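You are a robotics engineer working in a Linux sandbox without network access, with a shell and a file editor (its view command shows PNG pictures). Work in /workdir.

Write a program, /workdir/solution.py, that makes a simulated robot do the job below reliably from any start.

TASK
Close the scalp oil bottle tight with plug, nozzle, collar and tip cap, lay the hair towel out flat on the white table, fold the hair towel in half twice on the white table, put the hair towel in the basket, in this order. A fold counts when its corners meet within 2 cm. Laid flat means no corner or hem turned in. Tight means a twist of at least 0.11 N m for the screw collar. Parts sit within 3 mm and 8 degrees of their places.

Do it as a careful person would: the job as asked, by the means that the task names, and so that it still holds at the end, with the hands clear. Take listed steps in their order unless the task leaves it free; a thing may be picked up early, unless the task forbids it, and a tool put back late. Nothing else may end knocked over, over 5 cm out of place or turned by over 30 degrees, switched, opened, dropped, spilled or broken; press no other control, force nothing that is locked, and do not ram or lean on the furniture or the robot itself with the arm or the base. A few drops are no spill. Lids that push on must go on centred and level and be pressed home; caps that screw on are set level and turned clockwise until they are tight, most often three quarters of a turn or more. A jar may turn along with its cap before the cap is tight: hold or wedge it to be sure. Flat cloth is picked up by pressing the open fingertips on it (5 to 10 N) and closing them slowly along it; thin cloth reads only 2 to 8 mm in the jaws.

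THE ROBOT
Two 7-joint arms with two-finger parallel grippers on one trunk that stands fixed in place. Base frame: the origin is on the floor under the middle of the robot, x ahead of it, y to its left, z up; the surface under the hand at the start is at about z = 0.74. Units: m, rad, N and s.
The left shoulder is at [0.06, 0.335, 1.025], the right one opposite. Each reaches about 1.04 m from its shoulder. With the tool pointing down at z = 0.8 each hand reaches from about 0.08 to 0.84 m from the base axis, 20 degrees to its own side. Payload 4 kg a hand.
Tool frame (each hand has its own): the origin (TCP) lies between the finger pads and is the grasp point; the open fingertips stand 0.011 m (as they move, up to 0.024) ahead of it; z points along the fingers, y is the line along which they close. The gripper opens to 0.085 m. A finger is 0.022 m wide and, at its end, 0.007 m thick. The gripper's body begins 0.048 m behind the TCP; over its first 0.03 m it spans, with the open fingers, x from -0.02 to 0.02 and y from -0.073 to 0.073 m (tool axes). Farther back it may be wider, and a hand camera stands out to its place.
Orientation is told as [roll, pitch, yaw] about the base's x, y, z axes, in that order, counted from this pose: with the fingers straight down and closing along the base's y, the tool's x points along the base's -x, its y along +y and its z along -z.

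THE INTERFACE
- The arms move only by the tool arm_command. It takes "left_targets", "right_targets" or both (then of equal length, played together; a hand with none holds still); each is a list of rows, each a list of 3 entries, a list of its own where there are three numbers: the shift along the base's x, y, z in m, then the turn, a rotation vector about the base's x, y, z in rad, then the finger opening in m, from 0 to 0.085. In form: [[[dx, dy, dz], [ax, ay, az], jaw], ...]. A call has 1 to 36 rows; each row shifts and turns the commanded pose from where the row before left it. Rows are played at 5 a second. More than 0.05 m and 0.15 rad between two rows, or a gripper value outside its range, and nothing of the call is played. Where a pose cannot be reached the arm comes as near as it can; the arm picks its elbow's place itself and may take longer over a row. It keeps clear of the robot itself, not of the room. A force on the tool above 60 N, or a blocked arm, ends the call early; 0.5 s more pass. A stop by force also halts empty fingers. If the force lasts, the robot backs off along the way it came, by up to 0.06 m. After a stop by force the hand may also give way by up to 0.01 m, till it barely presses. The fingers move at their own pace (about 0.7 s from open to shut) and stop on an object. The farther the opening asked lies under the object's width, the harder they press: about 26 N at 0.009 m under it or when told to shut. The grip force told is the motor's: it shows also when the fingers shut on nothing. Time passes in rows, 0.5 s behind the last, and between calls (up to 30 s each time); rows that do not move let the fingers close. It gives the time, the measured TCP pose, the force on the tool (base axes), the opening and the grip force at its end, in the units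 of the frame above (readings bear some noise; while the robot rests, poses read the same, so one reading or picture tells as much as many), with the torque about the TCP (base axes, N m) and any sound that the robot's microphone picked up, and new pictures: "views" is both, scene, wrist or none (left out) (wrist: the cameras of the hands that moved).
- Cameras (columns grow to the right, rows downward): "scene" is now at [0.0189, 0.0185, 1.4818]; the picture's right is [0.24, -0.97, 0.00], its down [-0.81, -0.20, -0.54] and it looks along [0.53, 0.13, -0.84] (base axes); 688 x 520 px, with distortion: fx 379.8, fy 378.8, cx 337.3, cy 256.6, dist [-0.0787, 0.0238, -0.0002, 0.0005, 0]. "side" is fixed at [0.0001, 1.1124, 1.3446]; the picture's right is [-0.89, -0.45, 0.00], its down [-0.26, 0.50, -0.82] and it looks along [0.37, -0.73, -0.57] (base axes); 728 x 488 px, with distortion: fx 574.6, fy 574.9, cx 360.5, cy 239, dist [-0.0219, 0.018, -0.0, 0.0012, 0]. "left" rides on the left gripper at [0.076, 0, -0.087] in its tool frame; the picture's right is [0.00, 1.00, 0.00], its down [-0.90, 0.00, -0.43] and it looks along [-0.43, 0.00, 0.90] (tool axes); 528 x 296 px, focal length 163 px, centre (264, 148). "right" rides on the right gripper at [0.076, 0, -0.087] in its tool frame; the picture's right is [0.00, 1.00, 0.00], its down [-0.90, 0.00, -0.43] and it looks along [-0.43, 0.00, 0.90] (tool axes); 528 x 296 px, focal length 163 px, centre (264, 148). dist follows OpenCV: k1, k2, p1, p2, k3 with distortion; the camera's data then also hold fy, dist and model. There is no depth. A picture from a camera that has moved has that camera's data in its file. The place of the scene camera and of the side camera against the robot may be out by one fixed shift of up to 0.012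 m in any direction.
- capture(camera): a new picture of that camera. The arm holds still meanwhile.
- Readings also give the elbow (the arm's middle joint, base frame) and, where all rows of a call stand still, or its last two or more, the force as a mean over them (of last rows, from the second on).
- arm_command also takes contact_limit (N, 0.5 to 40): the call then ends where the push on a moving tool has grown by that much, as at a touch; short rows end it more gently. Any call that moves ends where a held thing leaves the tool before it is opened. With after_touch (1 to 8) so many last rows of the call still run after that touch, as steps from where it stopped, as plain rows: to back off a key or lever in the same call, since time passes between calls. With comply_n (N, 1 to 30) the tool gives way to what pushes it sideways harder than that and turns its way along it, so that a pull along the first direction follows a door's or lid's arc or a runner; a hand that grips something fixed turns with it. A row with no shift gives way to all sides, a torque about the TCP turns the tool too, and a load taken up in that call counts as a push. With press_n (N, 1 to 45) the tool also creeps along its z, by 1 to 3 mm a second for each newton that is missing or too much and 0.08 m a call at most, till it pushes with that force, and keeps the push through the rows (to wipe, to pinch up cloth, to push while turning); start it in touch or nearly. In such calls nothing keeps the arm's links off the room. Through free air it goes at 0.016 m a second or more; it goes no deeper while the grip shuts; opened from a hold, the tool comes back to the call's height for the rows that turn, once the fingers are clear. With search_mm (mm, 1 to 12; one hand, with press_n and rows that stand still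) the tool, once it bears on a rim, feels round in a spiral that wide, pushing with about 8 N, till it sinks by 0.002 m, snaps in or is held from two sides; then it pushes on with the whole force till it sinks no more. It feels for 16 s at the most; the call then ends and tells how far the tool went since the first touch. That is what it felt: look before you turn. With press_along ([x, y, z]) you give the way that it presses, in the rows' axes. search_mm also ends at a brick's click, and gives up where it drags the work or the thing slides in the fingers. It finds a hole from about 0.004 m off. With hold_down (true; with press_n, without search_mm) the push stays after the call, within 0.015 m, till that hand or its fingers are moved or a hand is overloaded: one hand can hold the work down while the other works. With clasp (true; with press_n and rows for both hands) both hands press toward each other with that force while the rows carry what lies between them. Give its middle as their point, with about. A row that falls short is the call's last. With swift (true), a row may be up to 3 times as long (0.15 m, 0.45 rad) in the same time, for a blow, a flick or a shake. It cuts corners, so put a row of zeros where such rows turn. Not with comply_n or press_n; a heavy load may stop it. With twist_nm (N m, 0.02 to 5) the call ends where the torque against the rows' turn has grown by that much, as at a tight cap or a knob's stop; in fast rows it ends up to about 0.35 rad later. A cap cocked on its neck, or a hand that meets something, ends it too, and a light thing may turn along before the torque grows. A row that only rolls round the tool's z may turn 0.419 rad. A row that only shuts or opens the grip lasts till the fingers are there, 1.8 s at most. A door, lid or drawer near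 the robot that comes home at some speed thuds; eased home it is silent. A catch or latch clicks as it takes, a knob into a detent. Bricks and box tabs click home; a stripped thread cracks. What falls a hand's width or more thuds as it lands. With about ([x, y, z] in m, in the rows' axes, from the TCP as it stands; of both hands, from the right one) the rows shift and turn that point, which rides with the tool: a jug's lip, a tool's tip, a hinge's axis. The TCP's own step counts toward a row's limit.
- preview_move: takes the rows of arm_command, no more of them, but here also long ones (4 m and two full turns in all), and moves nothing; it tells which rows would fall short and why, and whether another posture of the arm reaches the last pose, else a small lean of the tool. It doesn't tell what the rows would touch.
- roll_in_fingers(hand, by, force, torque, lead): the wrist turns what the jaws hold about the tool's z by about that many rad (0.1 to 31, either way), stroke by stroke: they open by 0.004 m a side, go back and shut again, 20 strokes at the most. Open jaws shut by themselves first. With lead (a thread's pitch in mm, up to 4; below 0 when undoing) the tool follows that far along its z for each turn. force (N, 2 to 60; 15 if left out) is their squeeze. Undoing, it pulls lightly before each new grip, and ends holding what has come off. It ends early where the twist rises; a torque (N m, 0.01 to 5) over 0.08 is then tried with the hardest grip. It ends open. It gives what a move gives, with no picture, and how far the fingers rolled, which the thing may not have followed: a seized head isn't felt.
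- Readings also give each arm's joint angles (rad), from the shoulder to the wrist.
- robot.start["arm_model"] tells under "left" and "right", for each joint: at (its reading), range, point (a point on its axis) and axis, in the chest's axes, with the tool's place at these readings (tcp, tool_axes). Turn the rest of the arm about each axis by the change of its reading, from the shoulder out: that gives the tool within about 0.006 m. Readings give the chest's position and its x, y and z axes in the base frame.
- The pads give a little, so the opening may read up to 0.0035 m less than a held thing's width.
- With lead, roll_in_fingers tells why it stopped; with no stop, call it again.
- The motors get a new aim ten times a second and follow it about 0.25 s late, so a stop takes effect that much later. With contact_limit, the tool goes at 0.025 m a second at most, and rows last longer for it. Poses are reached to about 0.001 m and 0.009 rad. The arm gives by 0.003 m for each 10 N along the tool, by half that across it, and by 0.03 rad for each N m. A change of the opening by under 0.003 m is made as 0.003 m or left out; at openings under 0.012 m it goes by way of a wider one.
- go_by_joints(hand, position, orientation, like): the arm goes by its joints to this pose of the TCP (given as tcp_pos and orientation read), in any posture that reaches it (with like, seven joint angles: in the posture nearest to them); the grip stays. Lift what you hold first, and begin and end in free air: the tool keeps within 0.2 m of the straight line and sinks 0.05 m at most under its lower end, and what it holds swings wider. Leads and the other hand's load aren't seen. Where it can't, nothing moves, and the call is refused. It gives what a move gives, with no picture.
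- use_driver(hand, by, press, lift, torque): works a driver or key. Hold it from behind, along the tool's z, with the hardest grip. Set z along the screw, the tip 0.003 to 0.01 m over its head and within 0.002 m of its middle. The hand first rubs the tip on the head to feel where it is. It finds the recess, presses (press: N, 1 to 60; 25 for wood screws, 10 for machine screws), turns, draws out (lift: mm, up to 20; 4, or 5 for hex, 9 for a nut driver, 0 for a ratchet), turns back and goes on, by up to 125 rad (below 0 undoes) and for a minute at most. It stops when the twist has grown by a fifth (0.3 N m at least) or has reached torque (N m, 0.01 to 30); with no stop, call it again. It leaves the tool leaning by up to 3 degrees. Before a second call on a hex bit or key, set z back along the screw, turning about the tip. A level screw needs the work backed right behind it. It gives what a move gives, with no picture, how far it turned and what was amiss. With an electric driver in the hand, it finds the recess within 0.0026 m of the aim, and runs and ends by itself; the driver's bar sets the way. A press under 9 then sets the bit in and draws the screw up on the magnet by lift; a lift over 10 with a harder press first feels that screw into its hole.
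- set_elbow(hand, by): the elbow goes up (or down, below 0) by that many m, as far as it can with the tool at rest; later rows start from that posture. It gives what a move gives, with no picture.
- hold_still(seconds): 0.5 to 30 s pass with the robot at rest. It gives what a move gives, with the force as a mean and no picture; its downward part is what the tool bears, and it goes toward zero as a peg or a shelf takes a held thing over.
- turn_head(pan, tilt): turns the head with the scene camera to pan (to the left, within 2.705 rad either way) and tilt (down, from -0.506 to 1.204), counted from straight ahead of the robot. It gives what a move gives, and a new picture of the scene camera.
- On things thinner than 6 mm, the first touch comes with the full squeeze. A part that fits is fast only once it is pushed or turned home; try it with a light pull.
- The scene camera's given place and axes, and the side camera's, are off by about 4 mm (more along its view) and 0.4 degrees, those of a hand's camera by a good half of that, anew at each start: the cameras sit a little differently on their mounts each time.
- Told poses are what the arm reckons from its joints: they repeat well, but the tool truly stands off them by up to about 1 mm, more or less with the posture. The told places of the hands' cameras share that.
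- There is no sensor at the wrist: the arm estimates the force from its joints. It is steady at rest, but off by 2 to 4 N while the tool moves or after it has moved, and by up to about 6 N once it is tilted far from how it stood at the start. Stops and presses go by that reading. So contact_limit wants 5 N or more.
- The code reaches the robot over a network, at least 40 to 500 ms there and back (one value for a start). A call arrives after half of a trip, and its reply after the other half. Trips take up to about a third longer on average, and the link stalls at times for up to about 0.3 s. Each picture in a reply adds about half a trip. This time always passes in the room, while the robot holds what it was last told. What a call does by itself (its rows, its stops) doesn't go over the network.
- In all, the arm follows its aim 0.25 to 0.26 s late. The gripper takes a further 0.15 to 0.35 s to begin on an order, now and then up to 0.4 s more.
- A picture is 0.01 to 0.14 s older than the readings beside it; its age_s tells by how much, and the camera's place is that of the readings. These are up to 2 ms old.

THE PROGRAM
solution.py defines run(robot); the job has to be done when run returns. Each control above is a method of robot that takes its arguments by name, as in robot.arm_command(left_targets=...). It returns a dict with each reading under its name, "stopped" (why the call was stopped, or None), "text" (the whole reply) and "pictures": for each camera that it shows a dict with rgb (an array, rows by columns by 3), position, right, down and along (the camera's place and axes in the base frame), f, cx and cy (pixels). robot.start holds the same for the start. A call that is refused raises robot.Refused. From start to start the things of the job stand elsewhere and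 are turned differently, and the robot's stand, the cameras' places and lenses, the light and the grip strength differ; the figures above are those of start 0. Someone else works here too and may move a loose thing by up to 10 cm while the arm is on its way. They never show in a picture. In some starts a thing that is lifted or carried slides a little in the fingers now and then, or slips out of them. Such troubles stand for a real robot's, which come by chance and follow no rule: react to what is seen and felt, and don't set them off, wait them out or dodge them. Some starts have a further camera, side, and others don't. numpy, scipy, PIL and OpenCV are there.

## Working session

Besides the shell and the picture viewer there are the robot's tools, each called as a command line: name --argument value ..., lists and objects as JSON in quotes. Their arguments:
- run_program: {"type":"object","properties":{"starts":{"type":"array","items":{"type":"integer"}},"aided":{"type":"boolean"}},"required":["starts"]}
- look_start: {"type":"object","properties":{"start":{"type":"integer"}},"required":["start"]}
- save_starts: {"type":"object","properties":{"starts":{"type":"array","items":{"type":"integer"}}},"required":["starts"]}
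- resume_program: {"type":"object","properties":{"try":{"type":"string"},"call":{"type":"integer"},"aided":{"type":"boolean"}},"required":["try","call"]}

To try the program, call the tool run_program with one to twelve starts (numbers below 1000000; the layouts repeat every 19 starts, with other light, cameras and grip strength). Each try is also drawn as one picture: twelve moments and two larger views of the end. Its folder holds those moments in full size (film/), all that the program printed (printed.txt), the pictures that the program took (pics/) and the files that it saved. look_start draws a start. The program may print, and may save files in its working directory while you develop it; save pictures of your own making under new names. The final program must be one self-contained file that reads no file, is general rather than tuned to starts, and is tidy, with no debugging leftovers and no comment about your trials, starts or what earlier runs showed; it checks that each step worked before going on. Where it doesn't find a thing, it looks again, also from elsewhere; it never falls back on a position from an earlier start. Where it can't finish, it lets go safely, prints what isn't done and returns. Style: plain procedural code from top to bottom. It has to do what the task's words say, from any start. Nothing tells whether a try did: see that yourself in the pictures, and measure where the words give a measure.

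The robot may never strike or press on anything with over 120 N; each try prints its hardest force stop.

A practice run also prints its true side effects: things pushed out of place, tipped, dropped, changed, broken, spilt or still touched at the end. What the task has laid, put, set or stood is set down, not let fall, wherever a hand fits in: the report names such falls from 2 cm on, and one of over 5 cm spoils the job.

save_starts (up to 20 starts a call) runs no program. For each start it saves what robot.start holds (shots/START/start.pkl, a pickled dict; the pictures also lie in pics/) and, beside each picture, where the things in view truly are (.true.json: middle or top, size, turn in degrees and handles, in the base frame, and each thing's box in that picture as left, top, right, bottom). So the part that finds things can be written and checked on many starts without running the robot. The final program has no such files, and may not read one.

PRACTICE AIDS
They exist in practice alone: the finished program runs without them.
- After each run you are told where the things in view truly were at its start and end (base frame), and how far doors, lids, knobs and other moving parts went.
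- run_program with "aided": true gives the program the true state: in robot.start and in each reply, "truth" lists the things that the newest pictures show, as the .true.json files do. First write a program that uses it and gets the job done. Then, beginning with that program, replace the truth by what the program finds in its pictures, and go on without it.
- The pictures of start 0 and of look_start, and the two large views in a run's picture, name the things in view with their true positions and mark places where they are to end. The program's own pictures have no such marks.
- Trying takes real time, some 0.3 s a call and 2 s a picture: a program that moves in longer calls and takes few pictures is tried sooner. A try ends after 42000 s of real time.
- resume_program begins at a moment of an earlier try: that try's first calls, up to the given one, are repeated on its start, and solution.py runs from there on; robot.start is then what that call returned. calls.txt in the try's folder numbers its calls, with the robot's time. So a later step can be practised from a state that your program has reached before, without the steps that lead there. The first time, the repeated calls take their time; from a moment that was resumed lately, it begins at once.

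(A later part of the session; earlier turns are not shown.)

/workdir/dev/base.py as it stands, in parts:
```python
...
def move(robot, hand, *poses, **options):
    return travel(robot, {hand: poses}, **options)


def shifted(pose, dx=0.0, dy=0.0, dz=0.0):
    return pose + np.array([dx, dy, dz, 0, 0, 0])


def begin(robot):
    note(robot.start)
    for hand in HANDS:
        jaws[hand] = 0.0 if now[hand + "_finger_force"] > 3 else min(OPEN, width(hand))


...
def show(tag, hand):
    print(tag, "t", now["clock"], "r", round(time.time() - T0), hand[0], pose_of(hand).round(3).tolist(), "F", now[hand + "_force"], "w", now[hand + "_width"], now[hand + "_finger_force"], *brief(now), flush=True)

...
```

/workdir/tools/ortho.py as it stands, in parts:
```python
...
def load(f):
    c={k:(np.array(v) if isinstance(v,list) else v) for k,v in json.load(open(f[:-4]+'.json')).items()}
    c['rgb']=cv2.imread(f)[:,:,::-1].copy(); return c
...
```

View /workdir/v/a.png

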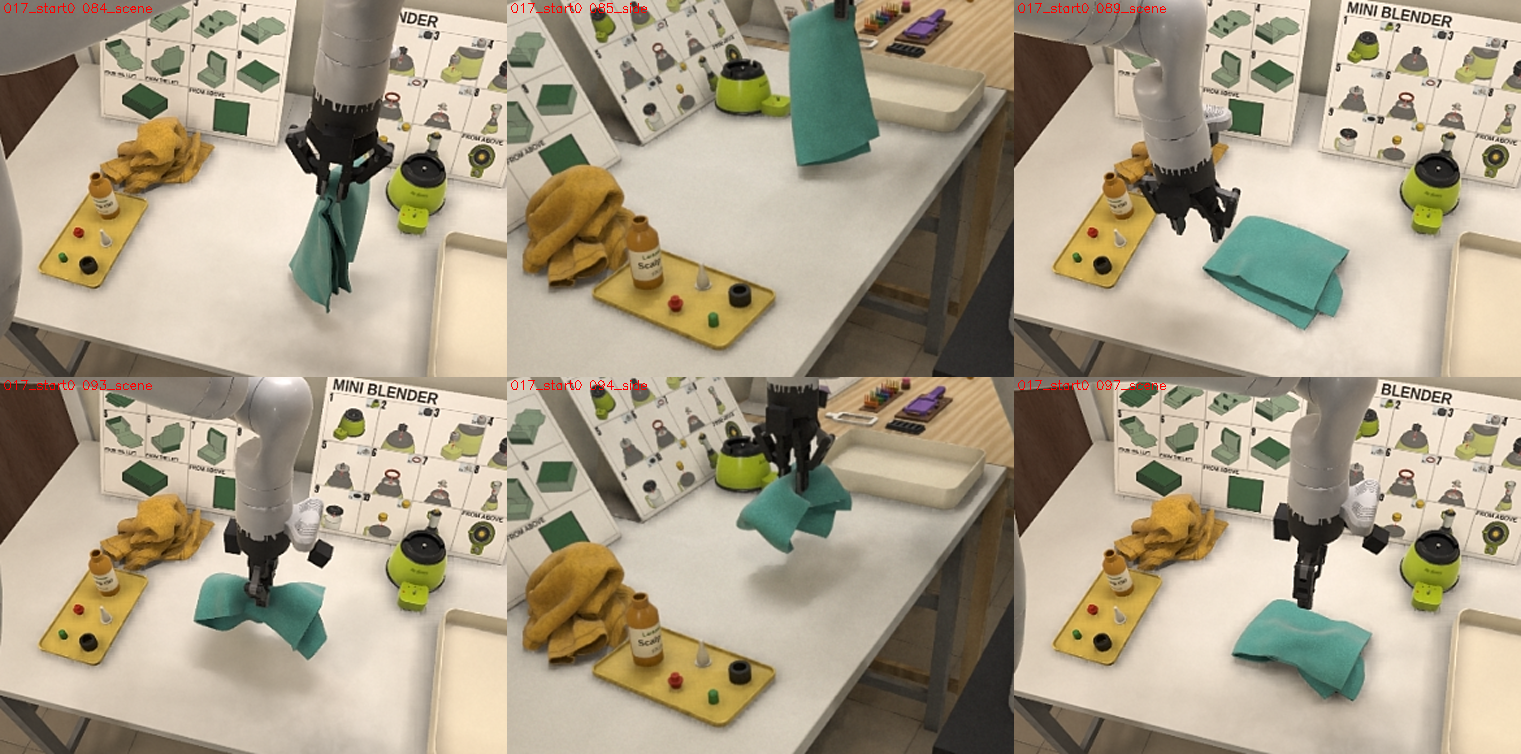

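```bash
cd /workdir && ls && cat dev/base.py
```

```text
dev
pics
runs
shots
solution.py
start0
tools
v
import time
import cv2
import numpy as np
from scipy import ndimage, optimize
from scipy.spatial.transform import Rotation

HANDS = ("left", "right")
SHOULDER = {"left": np.array([0.06, 0.335, 1.025]), "right": np.array([0.06, -0.335, 1.025])}
DOWN = np.diag([-1.0, 1.0, -1.0])
OPEN = 0.085

now = {}
jaws = {"left": OPEN, "right": OPEN}


def rot(vector):
    return Rotation.from_rotvec(vector).as_matrix()


def unit(vector):
    return np.asarray(vector, float) / (np.linalg.norm(vector) + 1e-12)


def heading(vector):
    return float(np.arctan2(vector[1], vector[0]))


def toward(angle):
    return np.array([np.cos(angle), np.sin(angle)])


def nearest_turn(angle, wanted, period=2 * np.pi):
    return angle + period * np.round((wanted - angle) / period)


def note(reply):
    now.update({key: value for key, value in reply.items() if key != "pictures"})
    return reply


def tcp(hand):
    return np.array(now[hand + "_tcp_pos"], float)


def width(hand):
    return now[hand + "_width"]


def tool_axes(pose):
    """A pose is x, y, z, the yaw of the upright tool, and its lean about the base's x and y."""
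    return rot([pose[4], pose[5], 0]) @ rot([0, 0, pose[3]]) @ DOWN


def pose_of(hand):
    axes = Rotation.from_euler("xyz", now[hand + "_orientation"]).as_matrix() @ DOWN
    lean = np.cross([0, 0, -1], axes[:, 2])
    lean = unit(lean) * np.arctan2(np.linalg.norm(lean), -axes[2, 2])
    wound = now[hand + "_joint angles"][6] * (-1 if hand == "left" else 1)
    yaw = nearest_turn(heading(-(rot(-lean) @ axes)[:, 0]), easy_yaw(hand, tcp(hand)) + wound)
    return np.array([*tcp(hand), yaw, lean[0], lean[1]])


def easy_yaw(hand, place):
    """The yaw at which the last joint stands in the middle of its range."""
    return heading(np.asarray(place[:2]) - SHOULDER[hand][:2]) - np.pi


def reachable(hand, pose):
    upper, fore, wrist = 0.421, 0.314, 0.31
    fingers = tool_axes(pose)[:, 2]
    line = pose[:3] - wrist * fingers - SHOULDER[hand]
    span = np.linalg.norm(line)
    if not 0.27 < span < 0.712:
        return False
    line /= span
    along = (upper ** 2 - fore ** 2 + span ** 2) / (2 * span)
    elbow = along * line + np.sqrt(upper ** 2 - along ** 2) * unit(np.array([0, 0, 1]) - line[2] * line)
    return (span * line - elbow) @ fingers / fore > np.cos(1.8)


def pose_at(hand, place, yaw=None, lean=0.0):
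    """The pose at a place, leaning away from the shoulder no more than the reach asks for."""
    out = toward(easy_yaw(hand, place) + np.pi)
    yaw = easy_yaw(hand, place) if yaw is None else yaw
    for angle in np.arange(lean, 1.6, 0.02):
        pose = np.array([*place, yaw, angle * out[1], -angle * out[0]])
        if reachable(hand, pose):
            break
    return pose


def row(first, second, jaw):
    turn = Rotation.from_matrix(tool_axes(second) @ tool_axes(first).T).as_rotvec()
    return [(second - first)[:3].tolist(), turn.tolist(), float(jaw)]


def still(jaw, count=1):
    return [[[0, 0, 0], [0, 0, 0], float(jaw)] for _ in range(count)]


def play(robot, rows, **options):
    count = len(next(iter(rows.values())))
    for first in range(0, count, 36):
        part = {hand + "_targets": own[first:first + 36] for hand, own in rows.items()}
        reply = note(robot.arm_command(**part, **options))
        for hand, own in rows.items():
            jaws[hand] = own[first:first + 36][-1][2]
        if reply["stopped"]:
            break
    return reply


def travel(robot, paths, step=0.045, jaw=None, **options):
    """Takes each hand through its list of poses; the hands pass their n-th poses together."""
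    at = {hand: pose_of(hand) for hand in paths}
    rows = {hand: [] for hand in paths}
    for leg in zip(*paths.values()):
        goals = dict(zip(paths, leg))
        need = max(max(np.linalg.norm(goals[h][:3] - at[h][:3]) / step,
                       np.linalg.norm(goals[h][3:] - at[h][3:]) / 0.135) for h in paths)
        for hand in paths:
            poses = np.linspace(at[hand], goals[hand], max(1, int(np.ceil(need))) + 1)
            rows[hand] += [row(a, b, jaws[hand] if jaw is None else jaw) for a, b in zip(poses, poses[1:])]
        at = goals
    return play(robot, rows, **options)


def move(robot, hand, *poses, **options):
    return travel(robot, {hand: poses}, **options)


def shifted(pose, dx=0.0, dy=0.0, dz=0.0):
    return pose + np.array([dx, dy, dz, 0, 0, 0])


def begin(robot):
    note(robot.start)
    for hand in HANDS:
        jaws[hand] = 0.0 if now[hand + "_finger_force"] > 3 else min(OPEN, width(hand))


def truth(name):
    for t in now["truth"]:
        if t["name"] == name:
            return t


def brief(reply):
    return [l[:160] for l in reply["text"].split("\n") if not any(l.startswith(k) for k in ("clock", "left_", "right_", "chest", "head", "left joints", "right joints"))]


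def show(tag, hand):
    print(tag, "t", now["clock"], "r", round(time.time() - T0), hand[0], pose_of(hand).round(3).tolist(), "F", now[hand + "_force"], "w", now[hand + "_width"], now[hand + "_finger_force"], *brief(now), flush=True)

T0 = time.time()
```

```bash
cd /workdir && cat dev/cl.py dev/ids.py dev/e4.py && cat tools/ortho.py tools/mont.py && ls runs && nproc && free -g
```

```text
def corners(tag):
    t = truth("hair towel")
    print(tag, t and t["own_corners"], t and t["lies_open"], flush=True)
    return t and np.array(t["own_corners"])


def grip_pose(hand, xy, z, closing):
    yaw = nearest_turn(closing - np.pi / 2, easy_yaw(hand, xy), np.pi)
    return pose_at(hand, [xy[0], xy[1], z], yaw)


def pinch(robot, hand, xy, closing, jaw=0.04, press=7):
    p = grip_pose(hand, xy, 0.772, closing)
    move(robot, hand, shifted(p, dz=0.05), p, jaw=jaw)
    move(robot, hand, shifted(p, dz=-0.025), step=0.005, contact_limit=6)
    rows = [still(j)[0] for j in np.linspace(jaw, 0.025, 4)] + still(0, 2)
    play(robot, {hand: rows}, press_n=press); show("pinched", hand)


def both(robot, *spots, **options):
    """spots: (x, z) for both hands"""
    return travel(robot, {h: [pose_at(h, (x, tcp(h)[1], z), pose_of(h)[3]) for x, z in spots] for h in HANDS}, **options)


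def pinch2(robot, grips, jaw=0.058):
    poses = {h: grip_pose(h, xy, 0.771, closing) for h, (xy, closing) in grips.items()}
    travel(robot, {h: [shifted(p, dz=0.08), p] for h, p in poses.items()}, jaw=jaw)
    rows = still(jaw, 5) + [still(j)[0] for j in np.linspace(jaw, 0.028, 4)[1:]] + still(0, 1)
    play(robot, {h: rows for h in poses}, press_n=8)
    for h in poses:
        show("pinched", h)


def at_corner(c, i, d=0.042):
    b = unit(unit((c[(i + 1) % 4] - c[i])[:2]) + unit((c[i - 1] - c[i])[:2]))
    return c[i][:2] + d * b, heading(b) + np.pi / 2


def lift(robot, dz, **options):
    return travel(robot, {h: [shifted(pose_of(h), dz=dz)] for h in HANDS}, **options)


def fold_path(h, goal, turn=0.0, lean=0.0, top=0.85, n=6):
    p = pose_of(h)
    half = np.linalg.norm(goal - p[:2]) / 2
    out = []
    for s in np.linspace(0, 1, n + 1)[1:]:
        z = 0.768 + 0.006 * s + top * half * min(1.0, 2.4 * min(s, 1 - s))
        out.append(pose_at(h, (*(p[:2] + s * (goal - p[:2])), z), p[3] + turn * s, lean * s))
    return out
IDS = {0: [0.4956, 0.5236], 1: [0.4213, 0.3453], 2: [0.3773, 0.4407], 3: [0.5092, 0.4599], 4: [0.4589, 0.5895], 5: [0.4398, 0.6105], 6: [0.3798, 0.4988], 7: [0.424, 0.4887], 8: [0.4046, 0.463], 9: [0.5095, 0.5709], 10: [0.1635, 0.6577], 11: [0.4874, 0.4708], 12: [0.441, 0.4458], 13: [0.3964, 0.4852], 14: [0.4388, 0.6112], 15: [0.3373, 0.4843], 16: [0.3942, 0.4878], 17: [0.4633, 0.5011], 18: [0.4355, 0.4515]}

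def start_id(robot):
    p = np.array(robot.start["left_tcp_pos"][:2])
    return min(IDS, key=lambda i: np.linalg.norm(p - IDS[i]))

def spread(c):
    return round(max(np.linalg.norm(a[:2] - b[:2]) for a in c for b in c), 4)


def pinch1(robot, h, xy, closing, jaw, press, z=0.775):
    p = grip_pose(h, xy, z, closing)
    move(robot, h, shifted(p, dz=0.08), p, jaw=jaw)
    rows = still(jaw, 7) + [still(j)[0] for j in np.linspace(jaw, 0.034, 5)[1:]] + still(0, 1)
    play(robot, {h: rows}, press_n=press, views="wrist"); show("pinched", h); corners("p")
    return p


def run(robot):
    begin(robot)
    c = corners("once")
    h = "left"
    move(robot, "right", pose_at("right", (0.45, -0.3, 1.0)))
    p = pinch1(robot, h, (0.48, c[:, 1].mean() - 0.005), np.pi / 2, 0.08, 10)
    move(robot, h, shifted(p, dz=0.12), shifted(p, dy=-0.05, dz=0.25), step=0.025, views="scene"); show("hang", h); corners("hang")
    note(robot.capture(camera="side"))
    move(robot, h, *[shifted(p, dy=dy, dz=dz) for dy, dz in ((-0.12, 0.23), (-0.06, 0.195), (0.02, 0.11), (0.11, 0.03), (0.15, 0.008))], step=0.015); show("laid", h); corners("laid")
    play(robot, {h: still(0.05)})
    move(robot, h, shifted(pose_of(h), dx=-0.05, dz=0.15), views="both"); c = corners("up"); print(spread(c))
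    m = truth("hair towel")["centre"]
    p = pinch1(robot, h, m[:2], 0, 0.085, 12, 0.782)
    move(robot, h, shifted(p, dz=0.12), step=0.025, views="scene"); show("hang", h); corners("hang")
    note(robot.capture(camera="side"))
    move(robot, h, shifted(p, dy=-0.05, dz=0.12), shifted(p, dy=-0.05, dz=0.0), step=0.02); show("down", h); corners("down")
    play(robot, {h: still(0.05) + still(0.085)})
    move(robot, h, shifted(pose_of(h), dz=0.15), views="scene"); c = corners("up"); print(spread(c))
import cv2,json,sys,numpy as np
def load(f):
    c={k:(np.array(v) if isinstance(v,list) else v) for k,v in json.load(open(f[:-4]+'.json')).items()}
    c['rgb']=cv2.imread(f)[:,:,::-1].copy(); return c
def project(c,P):
    d=P-c['position']; z=d@c['along']; x=d@c['right']/z; y=d@c['down']/z
    if 'dist' in c:
        k1,k2,p1,p2,k3=c['dist']; r=x*x+y*y; s=1+k1*r+k2*r*r+k3*r**3
        x,y=x*s+2*p1*x*y+p2*(r+2*x*x),y*s+p1*(r+2*y*y)+2*p2*x*y
    return np.stack([np.where(z>0,c['cx']+c['f']*x,-9),c['cy']+c.get('fy',c['f'])*y],-1)
def ortho(c,x0=0.25,x1=1.05,y0=-0.4,y1=0.7,res=0.0015,z=0.742):
    X,Y=np.meshgrid(np.arange(x1,x0,-res),np.arange(y1,y0,-res),indexing='ij')
    uv=project(c,np.stack([X,Y,X*0+z],-1)).astype(np.float32)
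    im=cv2.remap(c['rgb'][:,:,::-1].copy(),uv[...,0],uv[...,1],cv2.INTER_LINEAR)
    for x in np.arange(np.ceil(x0*10)/10,x1,.1):
        v=int((x1-x)/res); cv2.putText(im,'%.1f'%x,(0,v+4),0,.4,(0,0,255))
        for y in np.arange(np.ceil(y0*10)/10,y1,.1): cv2.circle(im,(int((y1-y)/res),v),1,(0,0,255),-1)
    for y in np.arange(np.ceil(y0*10)/10,y1,.1): cv2.putText(im,'%.1f'%y,(int((y1-y)/res)-10,10),0,.4,(0,0,255))
    return im
if __name__=='__main__':
    cv2.imwrite('v/a.png',np.hstack([ortho(load(f)) for f in sys.argv[1:]]))
import cv2,sys,numpy as np,argparse
a=argparse.ArgumentParser(); a.add_argument('files',nargs='+'); a.add_argument('-c',type=int,default=3); a.add_argument('-s',type=float,default=1); a.add_argument('-x',default=None); a.add_argument('-o',default='v/a.png')
a=a.parse_args()
ims=[]
for f in a.files:
    im=cv2.imread(f)
    if a.x:
        l,t,r,b=map(int,a.x.split(',')); im=im[t:b,l:r]
    im=cv2.resize(im,None,fx=a.s,fy=a.s,interpolation=cv2.INTER_CUBIC if a.s>1 else cv2.INTER_AREA)
    p=f.split('/'); cv2.putText(im,(p[1] if len(p)>2 else '')+' '+p[-1][:-4],(3,12),0,0.42,(0,0,255),1)
    ims.append(im)
H=max(i.shape[0] for i in ims); W=max(i.shape[1] for i in ims)
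ims=[cv2.copyMakeBorder(i,0,H-i.shape[0],0,W-i.shape[1],0) for i in ims]
c=min(a.c,len(ims))
while len(ims)%c: ims.append(ims[0]*0)
cv2.imwrite(a.o,np.vstack([np.hstack(ims[j:j+c]) for j in range(0,len(ims),c)]))
002_start0
003_start0
004_start0
004_start16
004_start6
005_start0
006_start0
007_start0
008_start0
009_start0
010_start0
011_start0
012_start0
013_start0
014_start0
015_start0
016_start0
017_start0
2
               total        used        free      shared  buff/cache   available
Mem:               3           0           3           0           0           3
Swap:              0           0           0
```

View /workdir/start0/pics/000_scene.png

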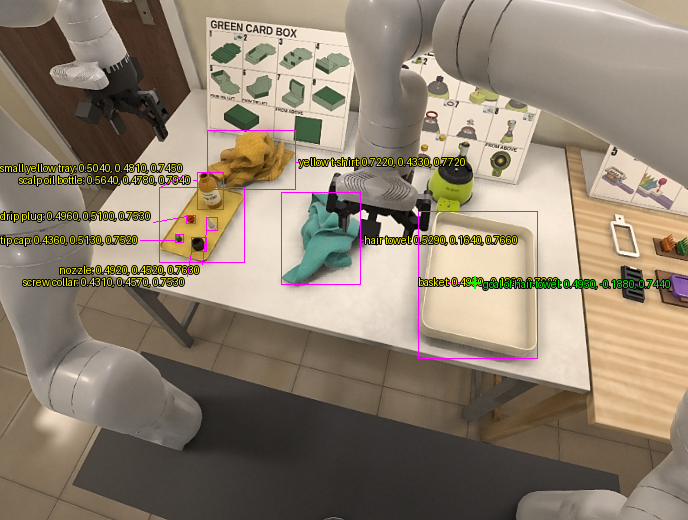

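```bash
cd /workdir && ls runs/002_start0/pics runs/017_start0 runs/017_start0/pics; cat runs/002_start0/solution.py | tail -40; python3 -c "
import json
t=json.load(open('shots/0/pics/000_scene.true.json'))
for x in t['things']: print(x)
print({k:v for k,v in t.items() if k!='things'})"
```

```text
runs/002_start0/pics:
000_left.json
000_left.png
000_right.json
000_right.png
000_scene.json
000_scene.png
000_side.json
000_side.png
001_left.json
001_left.png
002_left.json
002_left.png
003_left.json
003_left.png
004_left.json
004_left.png
007_left.json
007_left.png
008_left.json
008_left.png
012_left.json
012_left.png
014_left.json
014_left.png
014_scene.json
014_scene.png
015_scene.json
015_scene.png

runs/017_start0:
calls.txt
film
film.png
pics
printed.txt
solution.py

runs/017_start0/pics:
079_left.json
079_left.png
079_right.json
079_right.png
079_scene.json
079_scene.png
082_left.json
082_left.png
084_scene.json
084_scene.png
085_side.json
085_side.png
089_left.json
089_left.png
089_scene.json
089_scene.png
091_left.json
091_left.png
093_scene.json
093_scene.png
094_side.json
094_side.png
097_scene.json
097_scene.png
    r = axes(hand) if r is None else r
    jaw = jaws[hand] if jaw is None else jaw
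    return play(robot, {hand: rows_to(tcp(hand), axes(hand), p, r, jaw, step)}, **options)


def still(jaw, n=1):
    return [[[0, 0, 0], [0, 0, 0], float(jaw)] for _ in range(n)]


def truth(name):
    for t in now["truth"]:
        if t["name"] == name:
            return t


def show(tag, hand, reply=None):
    print(tag, "t", now["clock"], "real", round(time.time() - T0), hand, now[hand + "_tcp_pos"], now[hand + "_orientation"], "F", now[hand + "_force"], "M", now[hand + "_moment"], "w", now[hand + "_width"], now[hand + "_finger_force"], "stop", now["stopped"], flush=True)

T0 = time.time()

def run(robot):
    note(robot.start)
    print(type(now["truth"]), str(now["truth"])[:300])
    T = {t["name"]: t for t in now["truth"]}
    for name in ["drip plug", "nozzle", "screw collar", "tip cap"]:
        c = np.array(T[name]["centre"])
        r = move(robot, "left", [c[0], c[1], 0.80], facing(0), views="wrist")
        show(name, "left")
    print(r["text"])
    c = np.array(T["scalp oil bottle"]["centre"])
    move(robot, "left", [0.44, 0.5, 0.90], facing(0))
    move(robot, "left", [c[0], c[1], 0.90], facing(0), views="wrist"); show("b", "left")
    move(robot, "left", [c[0], c[1], 0.85], facing(0), views="wrist"); show("b", "left")
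    move(robot, "left", [c[0], c[1], 0.95], facing(0))
    move(robot, "right", [0.35, -0.3, 1.0], facing(0))
    c = np.array(T["hair towel"]["centre"])
    move(robot, "left", [c[0]+0.03, c[1], 0.95], facing(0), views="wrist"); show("b", "left")
    r = move(robot, "left", [0.4, 0.6, 1.0], facing(0), views="both"); show("b", "left")
    r = note(robot.turn_head(pan=0.3, tilt=0.95)); show("head", "left")
    print(r["text"])
{'name': 'scalp oil bottle', 'centre': [0.564, 0.478, 0.794], 'size': [0.042, 0.042, 0.1], 'yaw': -93.0, 'tilt': 0, 'foot_top_z': [0.744, 0.844], 'box': [197, 172, 223, 209]}
{'name': 'nozzle', 'centre': [0.492, 0.452, 0.763], 'size': [0.022, 0.022, 0.038], 'yaw': -93.0, 'tilt': 0, 'foot_top_z': [0.744, 0.782], 'box': [206, 217, 217, 230]}
{'name': 'drip plug', 'centre': [0.496, 0.51, 0.753], 'size': [0.02, 0.02, 0.019], 'yaw': -93.0, 'tilt': 0, 'foot_top_z': [0.744, 0.763], 'box': [186, 215, 195, 223]}
{'name': 'screw collar', 'centre': [0.431, 0.457, 0.753], 'size': [0.03, 0.03, 0.019], 'yaw': -93.0, 'tilt': 0, 'foot_top_z': [0.744, 0.763], 'box': [191, 237, 206, 251]}
{'name': 'tip cap', 'centre': [0.436, 0.513, 0.752], 'size': [0.014, 0.014, 0.016], 'yaw': -93.0, 'tilt': 0, 'foot_top_z': [0.744, 0.76], 'box': [175, 234, 183, 242]}
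{'name': 'hair towel', 'centre': [0.529, 0.164, 0.766], 'corners': [[0.398, 0.239, 0.743], [0.475, 0.095, 0.743], [0.558, 0.068, 0.764], [0.643, 0.24, 0.759]], 'top_z': 0.819, 'own_corners': [[0.596, 0.236, 0.743], [0.527, 0.178, 0.743], [0.398, 0.239, 0.743], [0.573, 0.116, 0.783]], 'lies_open': 0.2, 'box': [281, 192, 360, 284]}
{'name': 'white table', 'top': [0.665, 0.172, 0.74], 'size': [1.18, 0.7], 'yaw': 90.0}
{'name': 'towel basket', 'top': [0.495, -0.188, 0.744], 'size': [0.224, 0.304], 'yaw': -90.0}
{'name': 'small yellow tray', 'centre': [0.504, 0.481, 0.745], 'size': [0.13, 0.22, 0.01], 'yaw': -93.0, 'tilt': 0, 'foot_top_z': [0.74, 0.75], 'box': [159, 187, 244, 262]}
{'name': 'yellow t-shirt', 'centre': [0.722, 0.433, 0.772], 'corners': [[0.623, 0.477, 0.742], [0.793, 0.333, 0.743], [0.823, 0.382, 0.744], [0.675, 0.55, 0.748]], 'top_z': 0.851, 'own_corners': [[0.801, 0.437, 0.741], [0.729, 0.429, 0.741], [0.673, 0.531, 0.741], [0.777, 0.356, 0.741]], 'lies_open': 0.21, 'neck': [0.638, 0.456, 0.745], 'box': [207, 130, 295, 189]}
{'name': 'basket', 'centre': [0.495, -0.188, 0.762], 'size': [0.23, 0.31, 0.045], 'yaw': -90.0, 'tilt': 0, 'foot_top_z': [0.74, 0.785], 'box': [418, 211, 537, 358]}
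{'time_s': 0.0}
```

```bash
cd /workdir && python3 tools/mont.py runs/002_start0/pics/00[1-4]_left.png runs/002_start0/pics/00[78]_left.png -c 2 -s 2.6 -x 140,30,390,220
```

```text
(no output)
```

View /workdir/v/a.png

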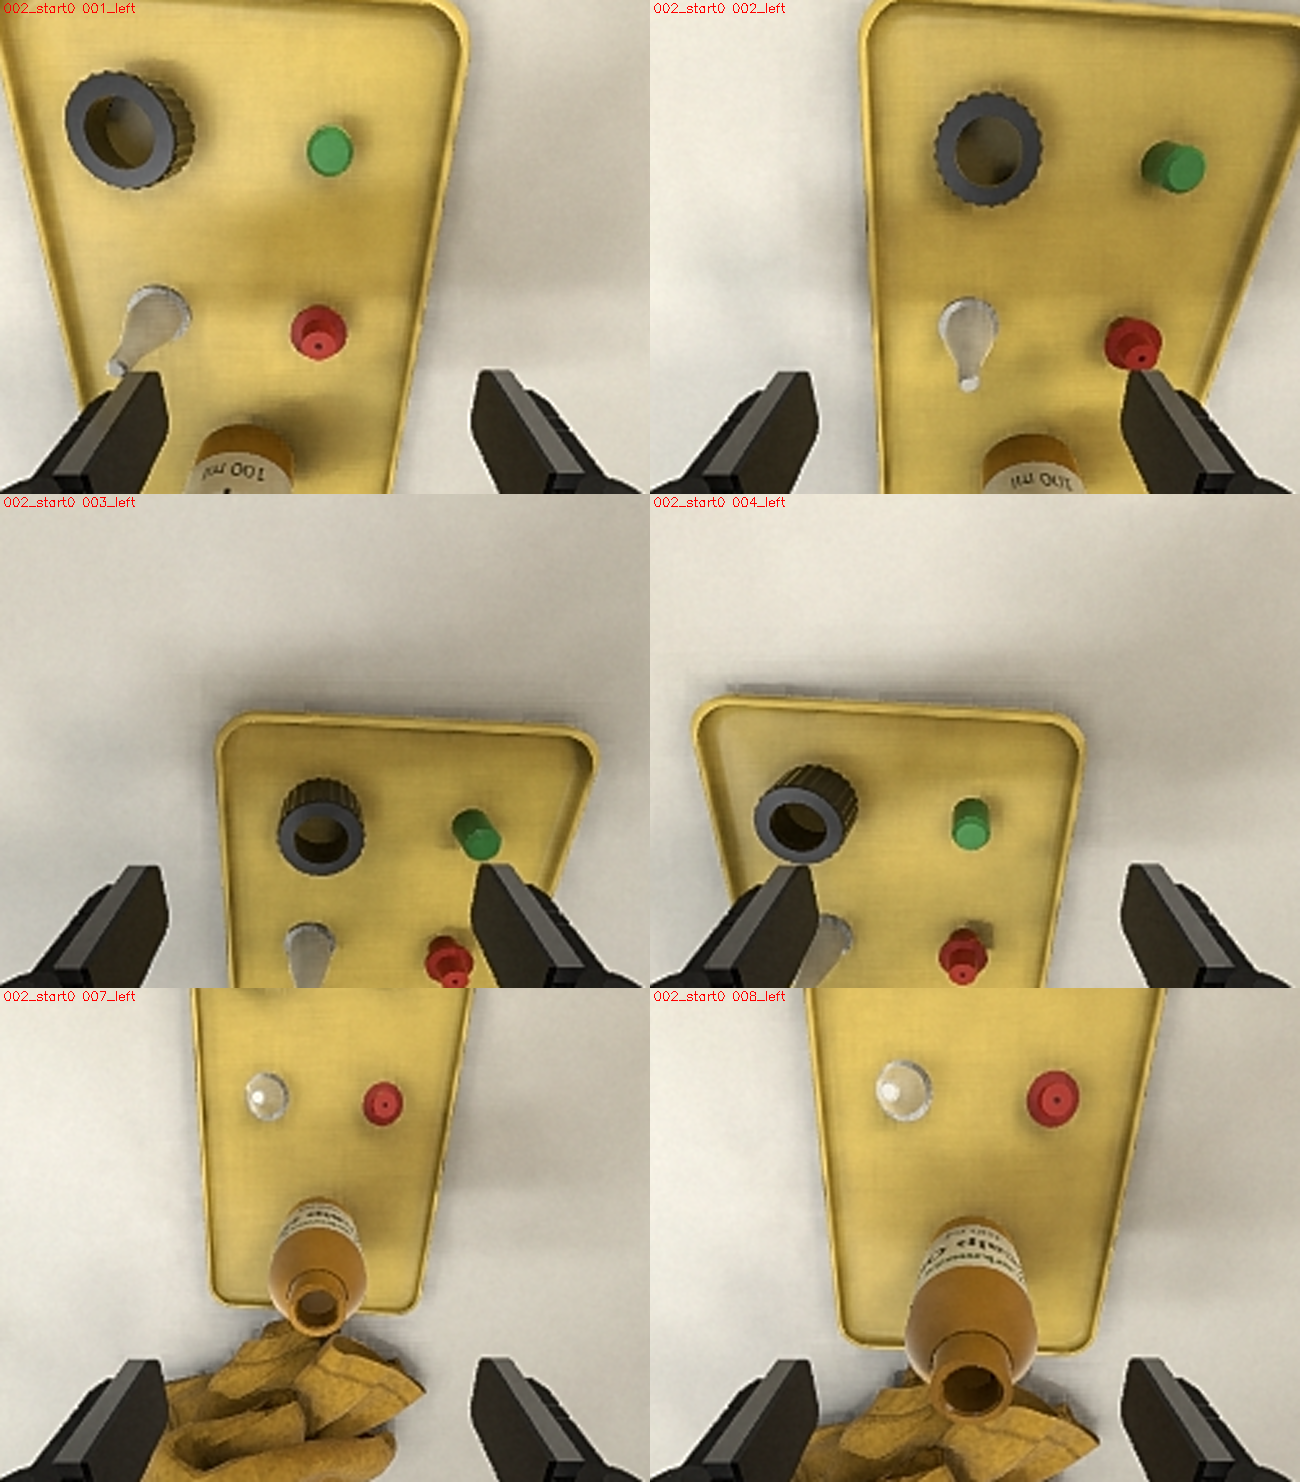

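```bash
cd /workdir && python3 -c "
import pickle,numpy as np,json
s=pickle.load(open('shots/0/start.pkl','rb'))
print(s.keys())
for h in ('left','right'):
    m=s['arm_model'][h]
    print(m.keys() if isinstance(m,dict) else type(m))
    for j in m['joints']: print(j)
for k in range(19):
    t={x['name']:x for x in json.load(open(f'shots/{k}/pics/000_scene.true.json'))['things']}
    import glob
    for f in glob.glob(f'shots/{k}/pics/*.true.json'):
        for x in json.load(open(f))['things']: t.setdefault(x['name'],x)
    b=np.array(t['scalp oil bottle']['centre'])
    print(k,b,t['scalp oil bottle']['size'],round(np.linalg.norm(b-[.06,-.335,1.025]),3),t['small yellow tray']['yaw'],[ (np.array(t[n]['centre'])-b)[:2].round(3).tolist() if n in t else None for n in ('drip plug','nozzle','screw collar','tip cap')], [t[n]['size'][1:] for n in ('drip plug','nozzle','screw collar','tip cap') if n in t] if k<3 else '')
"
cat > dev/b0.py <<'EOF'

def run(robot):
    begin(robot)
    h = "left"
    for x, y, z, lean in ((0.44, 0.485, 0.80, 0.8), (0.47, 0.485, 0.795, 0.8), (0.50, 0.485, 0.795, 0.8), (0.52, 0.48, 0.87, 1.0), (0.58, 0.48, 0.88, 1.05)):
        p = np.array([x, y, z, 0, 0, -lean])
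        move(robot, h, shifted(p, dx=-0.02, dz=0.03), p, views="wrist"); show("v", h)
EOF
cat dev/base.py dev/b0.py > solution.py
```

```text
dict_keys(['stopped', 'text', 'clock', 'left_tcp_pos', 'left_orientation', 'left_force', 'left_moment', 'left_width', 'left_finger_force', 'left_joint angles', 'left_elbow', 'right_tcp_pos', 'right_orientation', 'right_force', 'right_moment', 'right_width', 'right_finger_force', 'right_joint angles', 'right_elbow', 'chest position', 'chest axes', 'head pan, tilt', 'pictures', 'arm_model'])
dict_keys(['at', 'range', 'point', 'axis', 'slides', 'tcp', 'tool_axes'])Traceback (most recent call last):
  File "<string>", line 8, in <module>
    for j in m['joints']: print(j)
             ~^^^^^^^^^^
KeyError: 'joints'
```

run_program --starts '[0]' --aided true

```text
start 0: the program ran to its end; ended at 17 s after 6 calls; force stops 0; side effects: none; picture: runs/018_start0/film.png
truly, at the start (base frame, m): scalp oil bottle middle [0.564, 0.478, 0.794], turned -93.0 degrees; nozzle middle [0.492, 0.452, 0.763], turned -93.0 degrees; drip plug middle [0.496, 0.51, 0.753], turned -93.0 degrees; screw collar middle [0.431, 0.457, 0.753], turned -93.0 degrees; tip cap middle [0.436, 0.513, 0.752], turned -93.0 degrees; hair towel middle [0.529, 0.164, 0.766], its own corners [[0.596, 0.236, 0.743], [0.527, 0.178, 0.743], [0.398, 0.239, 0.743], [0.573, 0.116, 0.783]], 20% lying open; white table top [0.665, 0.172, 0.74], turned 90.0 degrees; towel basket top [0.495, -0.188, 0.744], turned -90.0 degrees; small yellow tray middle [0.504, 0.481, 0.745], turned -93.0 degrees; yellow t-shirt middle [0.722, 0.433, 0.772], its own corners (two of the hem, then the upper outer ends) [[0.801, 0.437, 0.741], [0.729, 0.429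, 0.741], [0.673, 0.531, 0.741], [0.777, 0.356, 0.741]], the middle of its top edge [0.638, 0.456, 0.745], 21% lying open; basket middle [0.495, -0.188, 0.762], turned -90.0 degrees
truly, at the end (base frame, m): scalp oil bottle middle [0.564, 0.478, 0.794], turned -93.0 degrees; nozzle middle [0.492, 0.452, 0.763], turned -93.0 degrees; drip plug middle [0.496, 0.51, 0.753], turned -93.0 degrees; screw collar middle [0.431, 0.457, 0.753], turned -93.0 degrees; tip cap middle [0.436, 0.513, 0.752], turned -93.0 degrees; hair towel middle [0.529, 0.164, 0.766], its own corners [[0.596, 0.236, 0.743], [0.527, 0.178, 0.743], [0.398, 0.239, 0.743], [0.573, 0.116, 0.783]], 20% lying open; towel basket top [0.495, -0.188, 0.744], turned -90.0 degrees; small yellow tray middle [0.504, 0.481, 0.745], turned -93.0 degrees; yellow t-shirt middle [0.722, 0.433, 0.772], its own corners (two of the hem, then the upper outer ends) [[0.801, 0.437, 0.741], [0.729, 0.429, 0.741], [0.673, 0.531, 0.741], [0.777, 0.356, 0.741]], the middle of its top edge [0.638, 0.456, 0.745], 21% lying open; basket middle [0.495, -0.188, 0.762], turned -90.0 degrees; leaflet middle [0.924, 0.412, 0.873], turned -90.0 degrees
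v t 3.7 r 11 l [0.43, 0.491, 0.856, -0.002, 0.002, -0.686] F [1.4, -1.4, 1.4] w 0.0852 0.1 left hand out of reach, approached as far as the arm can: row 6 (row 6: joint 4 at its end (1 is at the shoulder); short by 0.029 m and 0.105 rad)
v t 6.6 r 19 l [0.438, 0.488, 0.846, 0.003, 0.004, -0.726] F [0.8, -0.7, 1.9] w 0.0852 0.2 left hand out of reach, approached as far as the arm can: row 1 (row 1: joint 4 at its end (1 is at the shoulder); short by 0.025 m and 0.07 rad)
v t 8.2 r 25 l [0.5, 0.485, 0.794, -6.29, -0.01, -0.801] F [-0.1, -1.4, 0.7] w 0.0852 0.0
v t 15.9 r 50 l [0.498, 0.484, 0.86, -2.393, -0.018, -0.937] F [0.1, -1.1, 1.6] w 0.0852 0.0 left hand out of reach, approached as far as the arm can: row 1 (row 1: joint 4, 5, 7 at its end (1 is at the shoulder); short by 0.003 m and 0.105 rad)
v t 16.9 r 53 l [0.498, 0.485, 0.86, -2.377, -0.022, -0.943] F [0.7, -1.4, 3.3] w 0.0852 0.0 left hand out of reach, approached as far as the arm can: row 1 (row 1: joint 4, 5, 7 at its end (1 is at the shoulder); short by 0.005 m and 0.105 rad)
```

```bash
cd /workdir && python3 tools/mont.py runs/018_start0/pics/00[2-5]_left.png -c 2 -s 2.6 -x 140,30,390,250; python3 -c "
import pickle,numpy as np,json,glob
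s=pickle.load(open('shots/0/start.pkl','rb'))
for h in ('left','right'):
    m=s['arm_model'][h]
    for k in m: print(h,k,np.round(m[k],3).tolist())
for k in range(19):
    t={}
    for f in glob.glob(f'shots/{k}/pics/*.true.json'):
        for x in json.load(open(f))['things']: t.setdefault(x['name'],x)
    if 'scalp oil bottle' not in t: print(k,'none'); continue
    b=np.array(t['scalp oil bottle']['centre'])
    print(k,b,t['scalp oil bottle']['size'],round(np.linalg.norm(b-[.06,-.335,1.025]),3),t['small yellow tray']['yaw'],[ (np.array(t[n]['centre'])-b)[:2].round(3).tolist() if n in t else None for n in ('drip plug','nozzle','screw collar','tip cap')], [t[n]['size'][1:] for n in ('drip plug','nozzle','screw collar','tip cap') if n in t] if k<3 else '')
"
```

```text
left at [-0.013, 0.462, 0.645, 1.42, -0.279, 1.352, -2.475]
left range [[-3.054, 3.054], [-2.199, 2.199], [-3.054, 3.054], [0.035, 2.531], [-3.054, 3.054], [-2.042, 2.042], [-3.054, 3.054]]
left point [[0.06, 0.33, -0.128], [0.06, 0.335, 0.0], [0.154, 0.343, 0.188], [0.251, 0.339, 0.375], [0.414, 0.46, 0.328], [0.495, 0.524, 0.305], [0.496, 0.524, 0.138]]
left axis [[0.0, 0.0, -1.0], [-0.013, 1.0, 0.0], [0.446, 0.006, 0.895], [-0.549, 0.792, 0.268], [0.766, 0.605, -0.217], [-0.62, 0.785, -0.001], [0.0, -0.001, -1.0]]Traceback (most recent call last):
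  File "<string>", line 6, in <module>
    for k in m: print(h,k,np.round(m[k],3).tolist())
                          ~~~~~~~~^^^^^^^^
    return _wrapfunc(a, 'round', decimals=decimals, out=out)
    return _wrapit(obj, method, *args, **kwds)
    result = getattr(arr, method)(*args, **kwds)
numpy._core._exceptions._UFuncOutputCastingError: Cannot cast ufunc 'multiply' output from dtype('float64') to dtype('bool') with casting rule 'same_kind'
```

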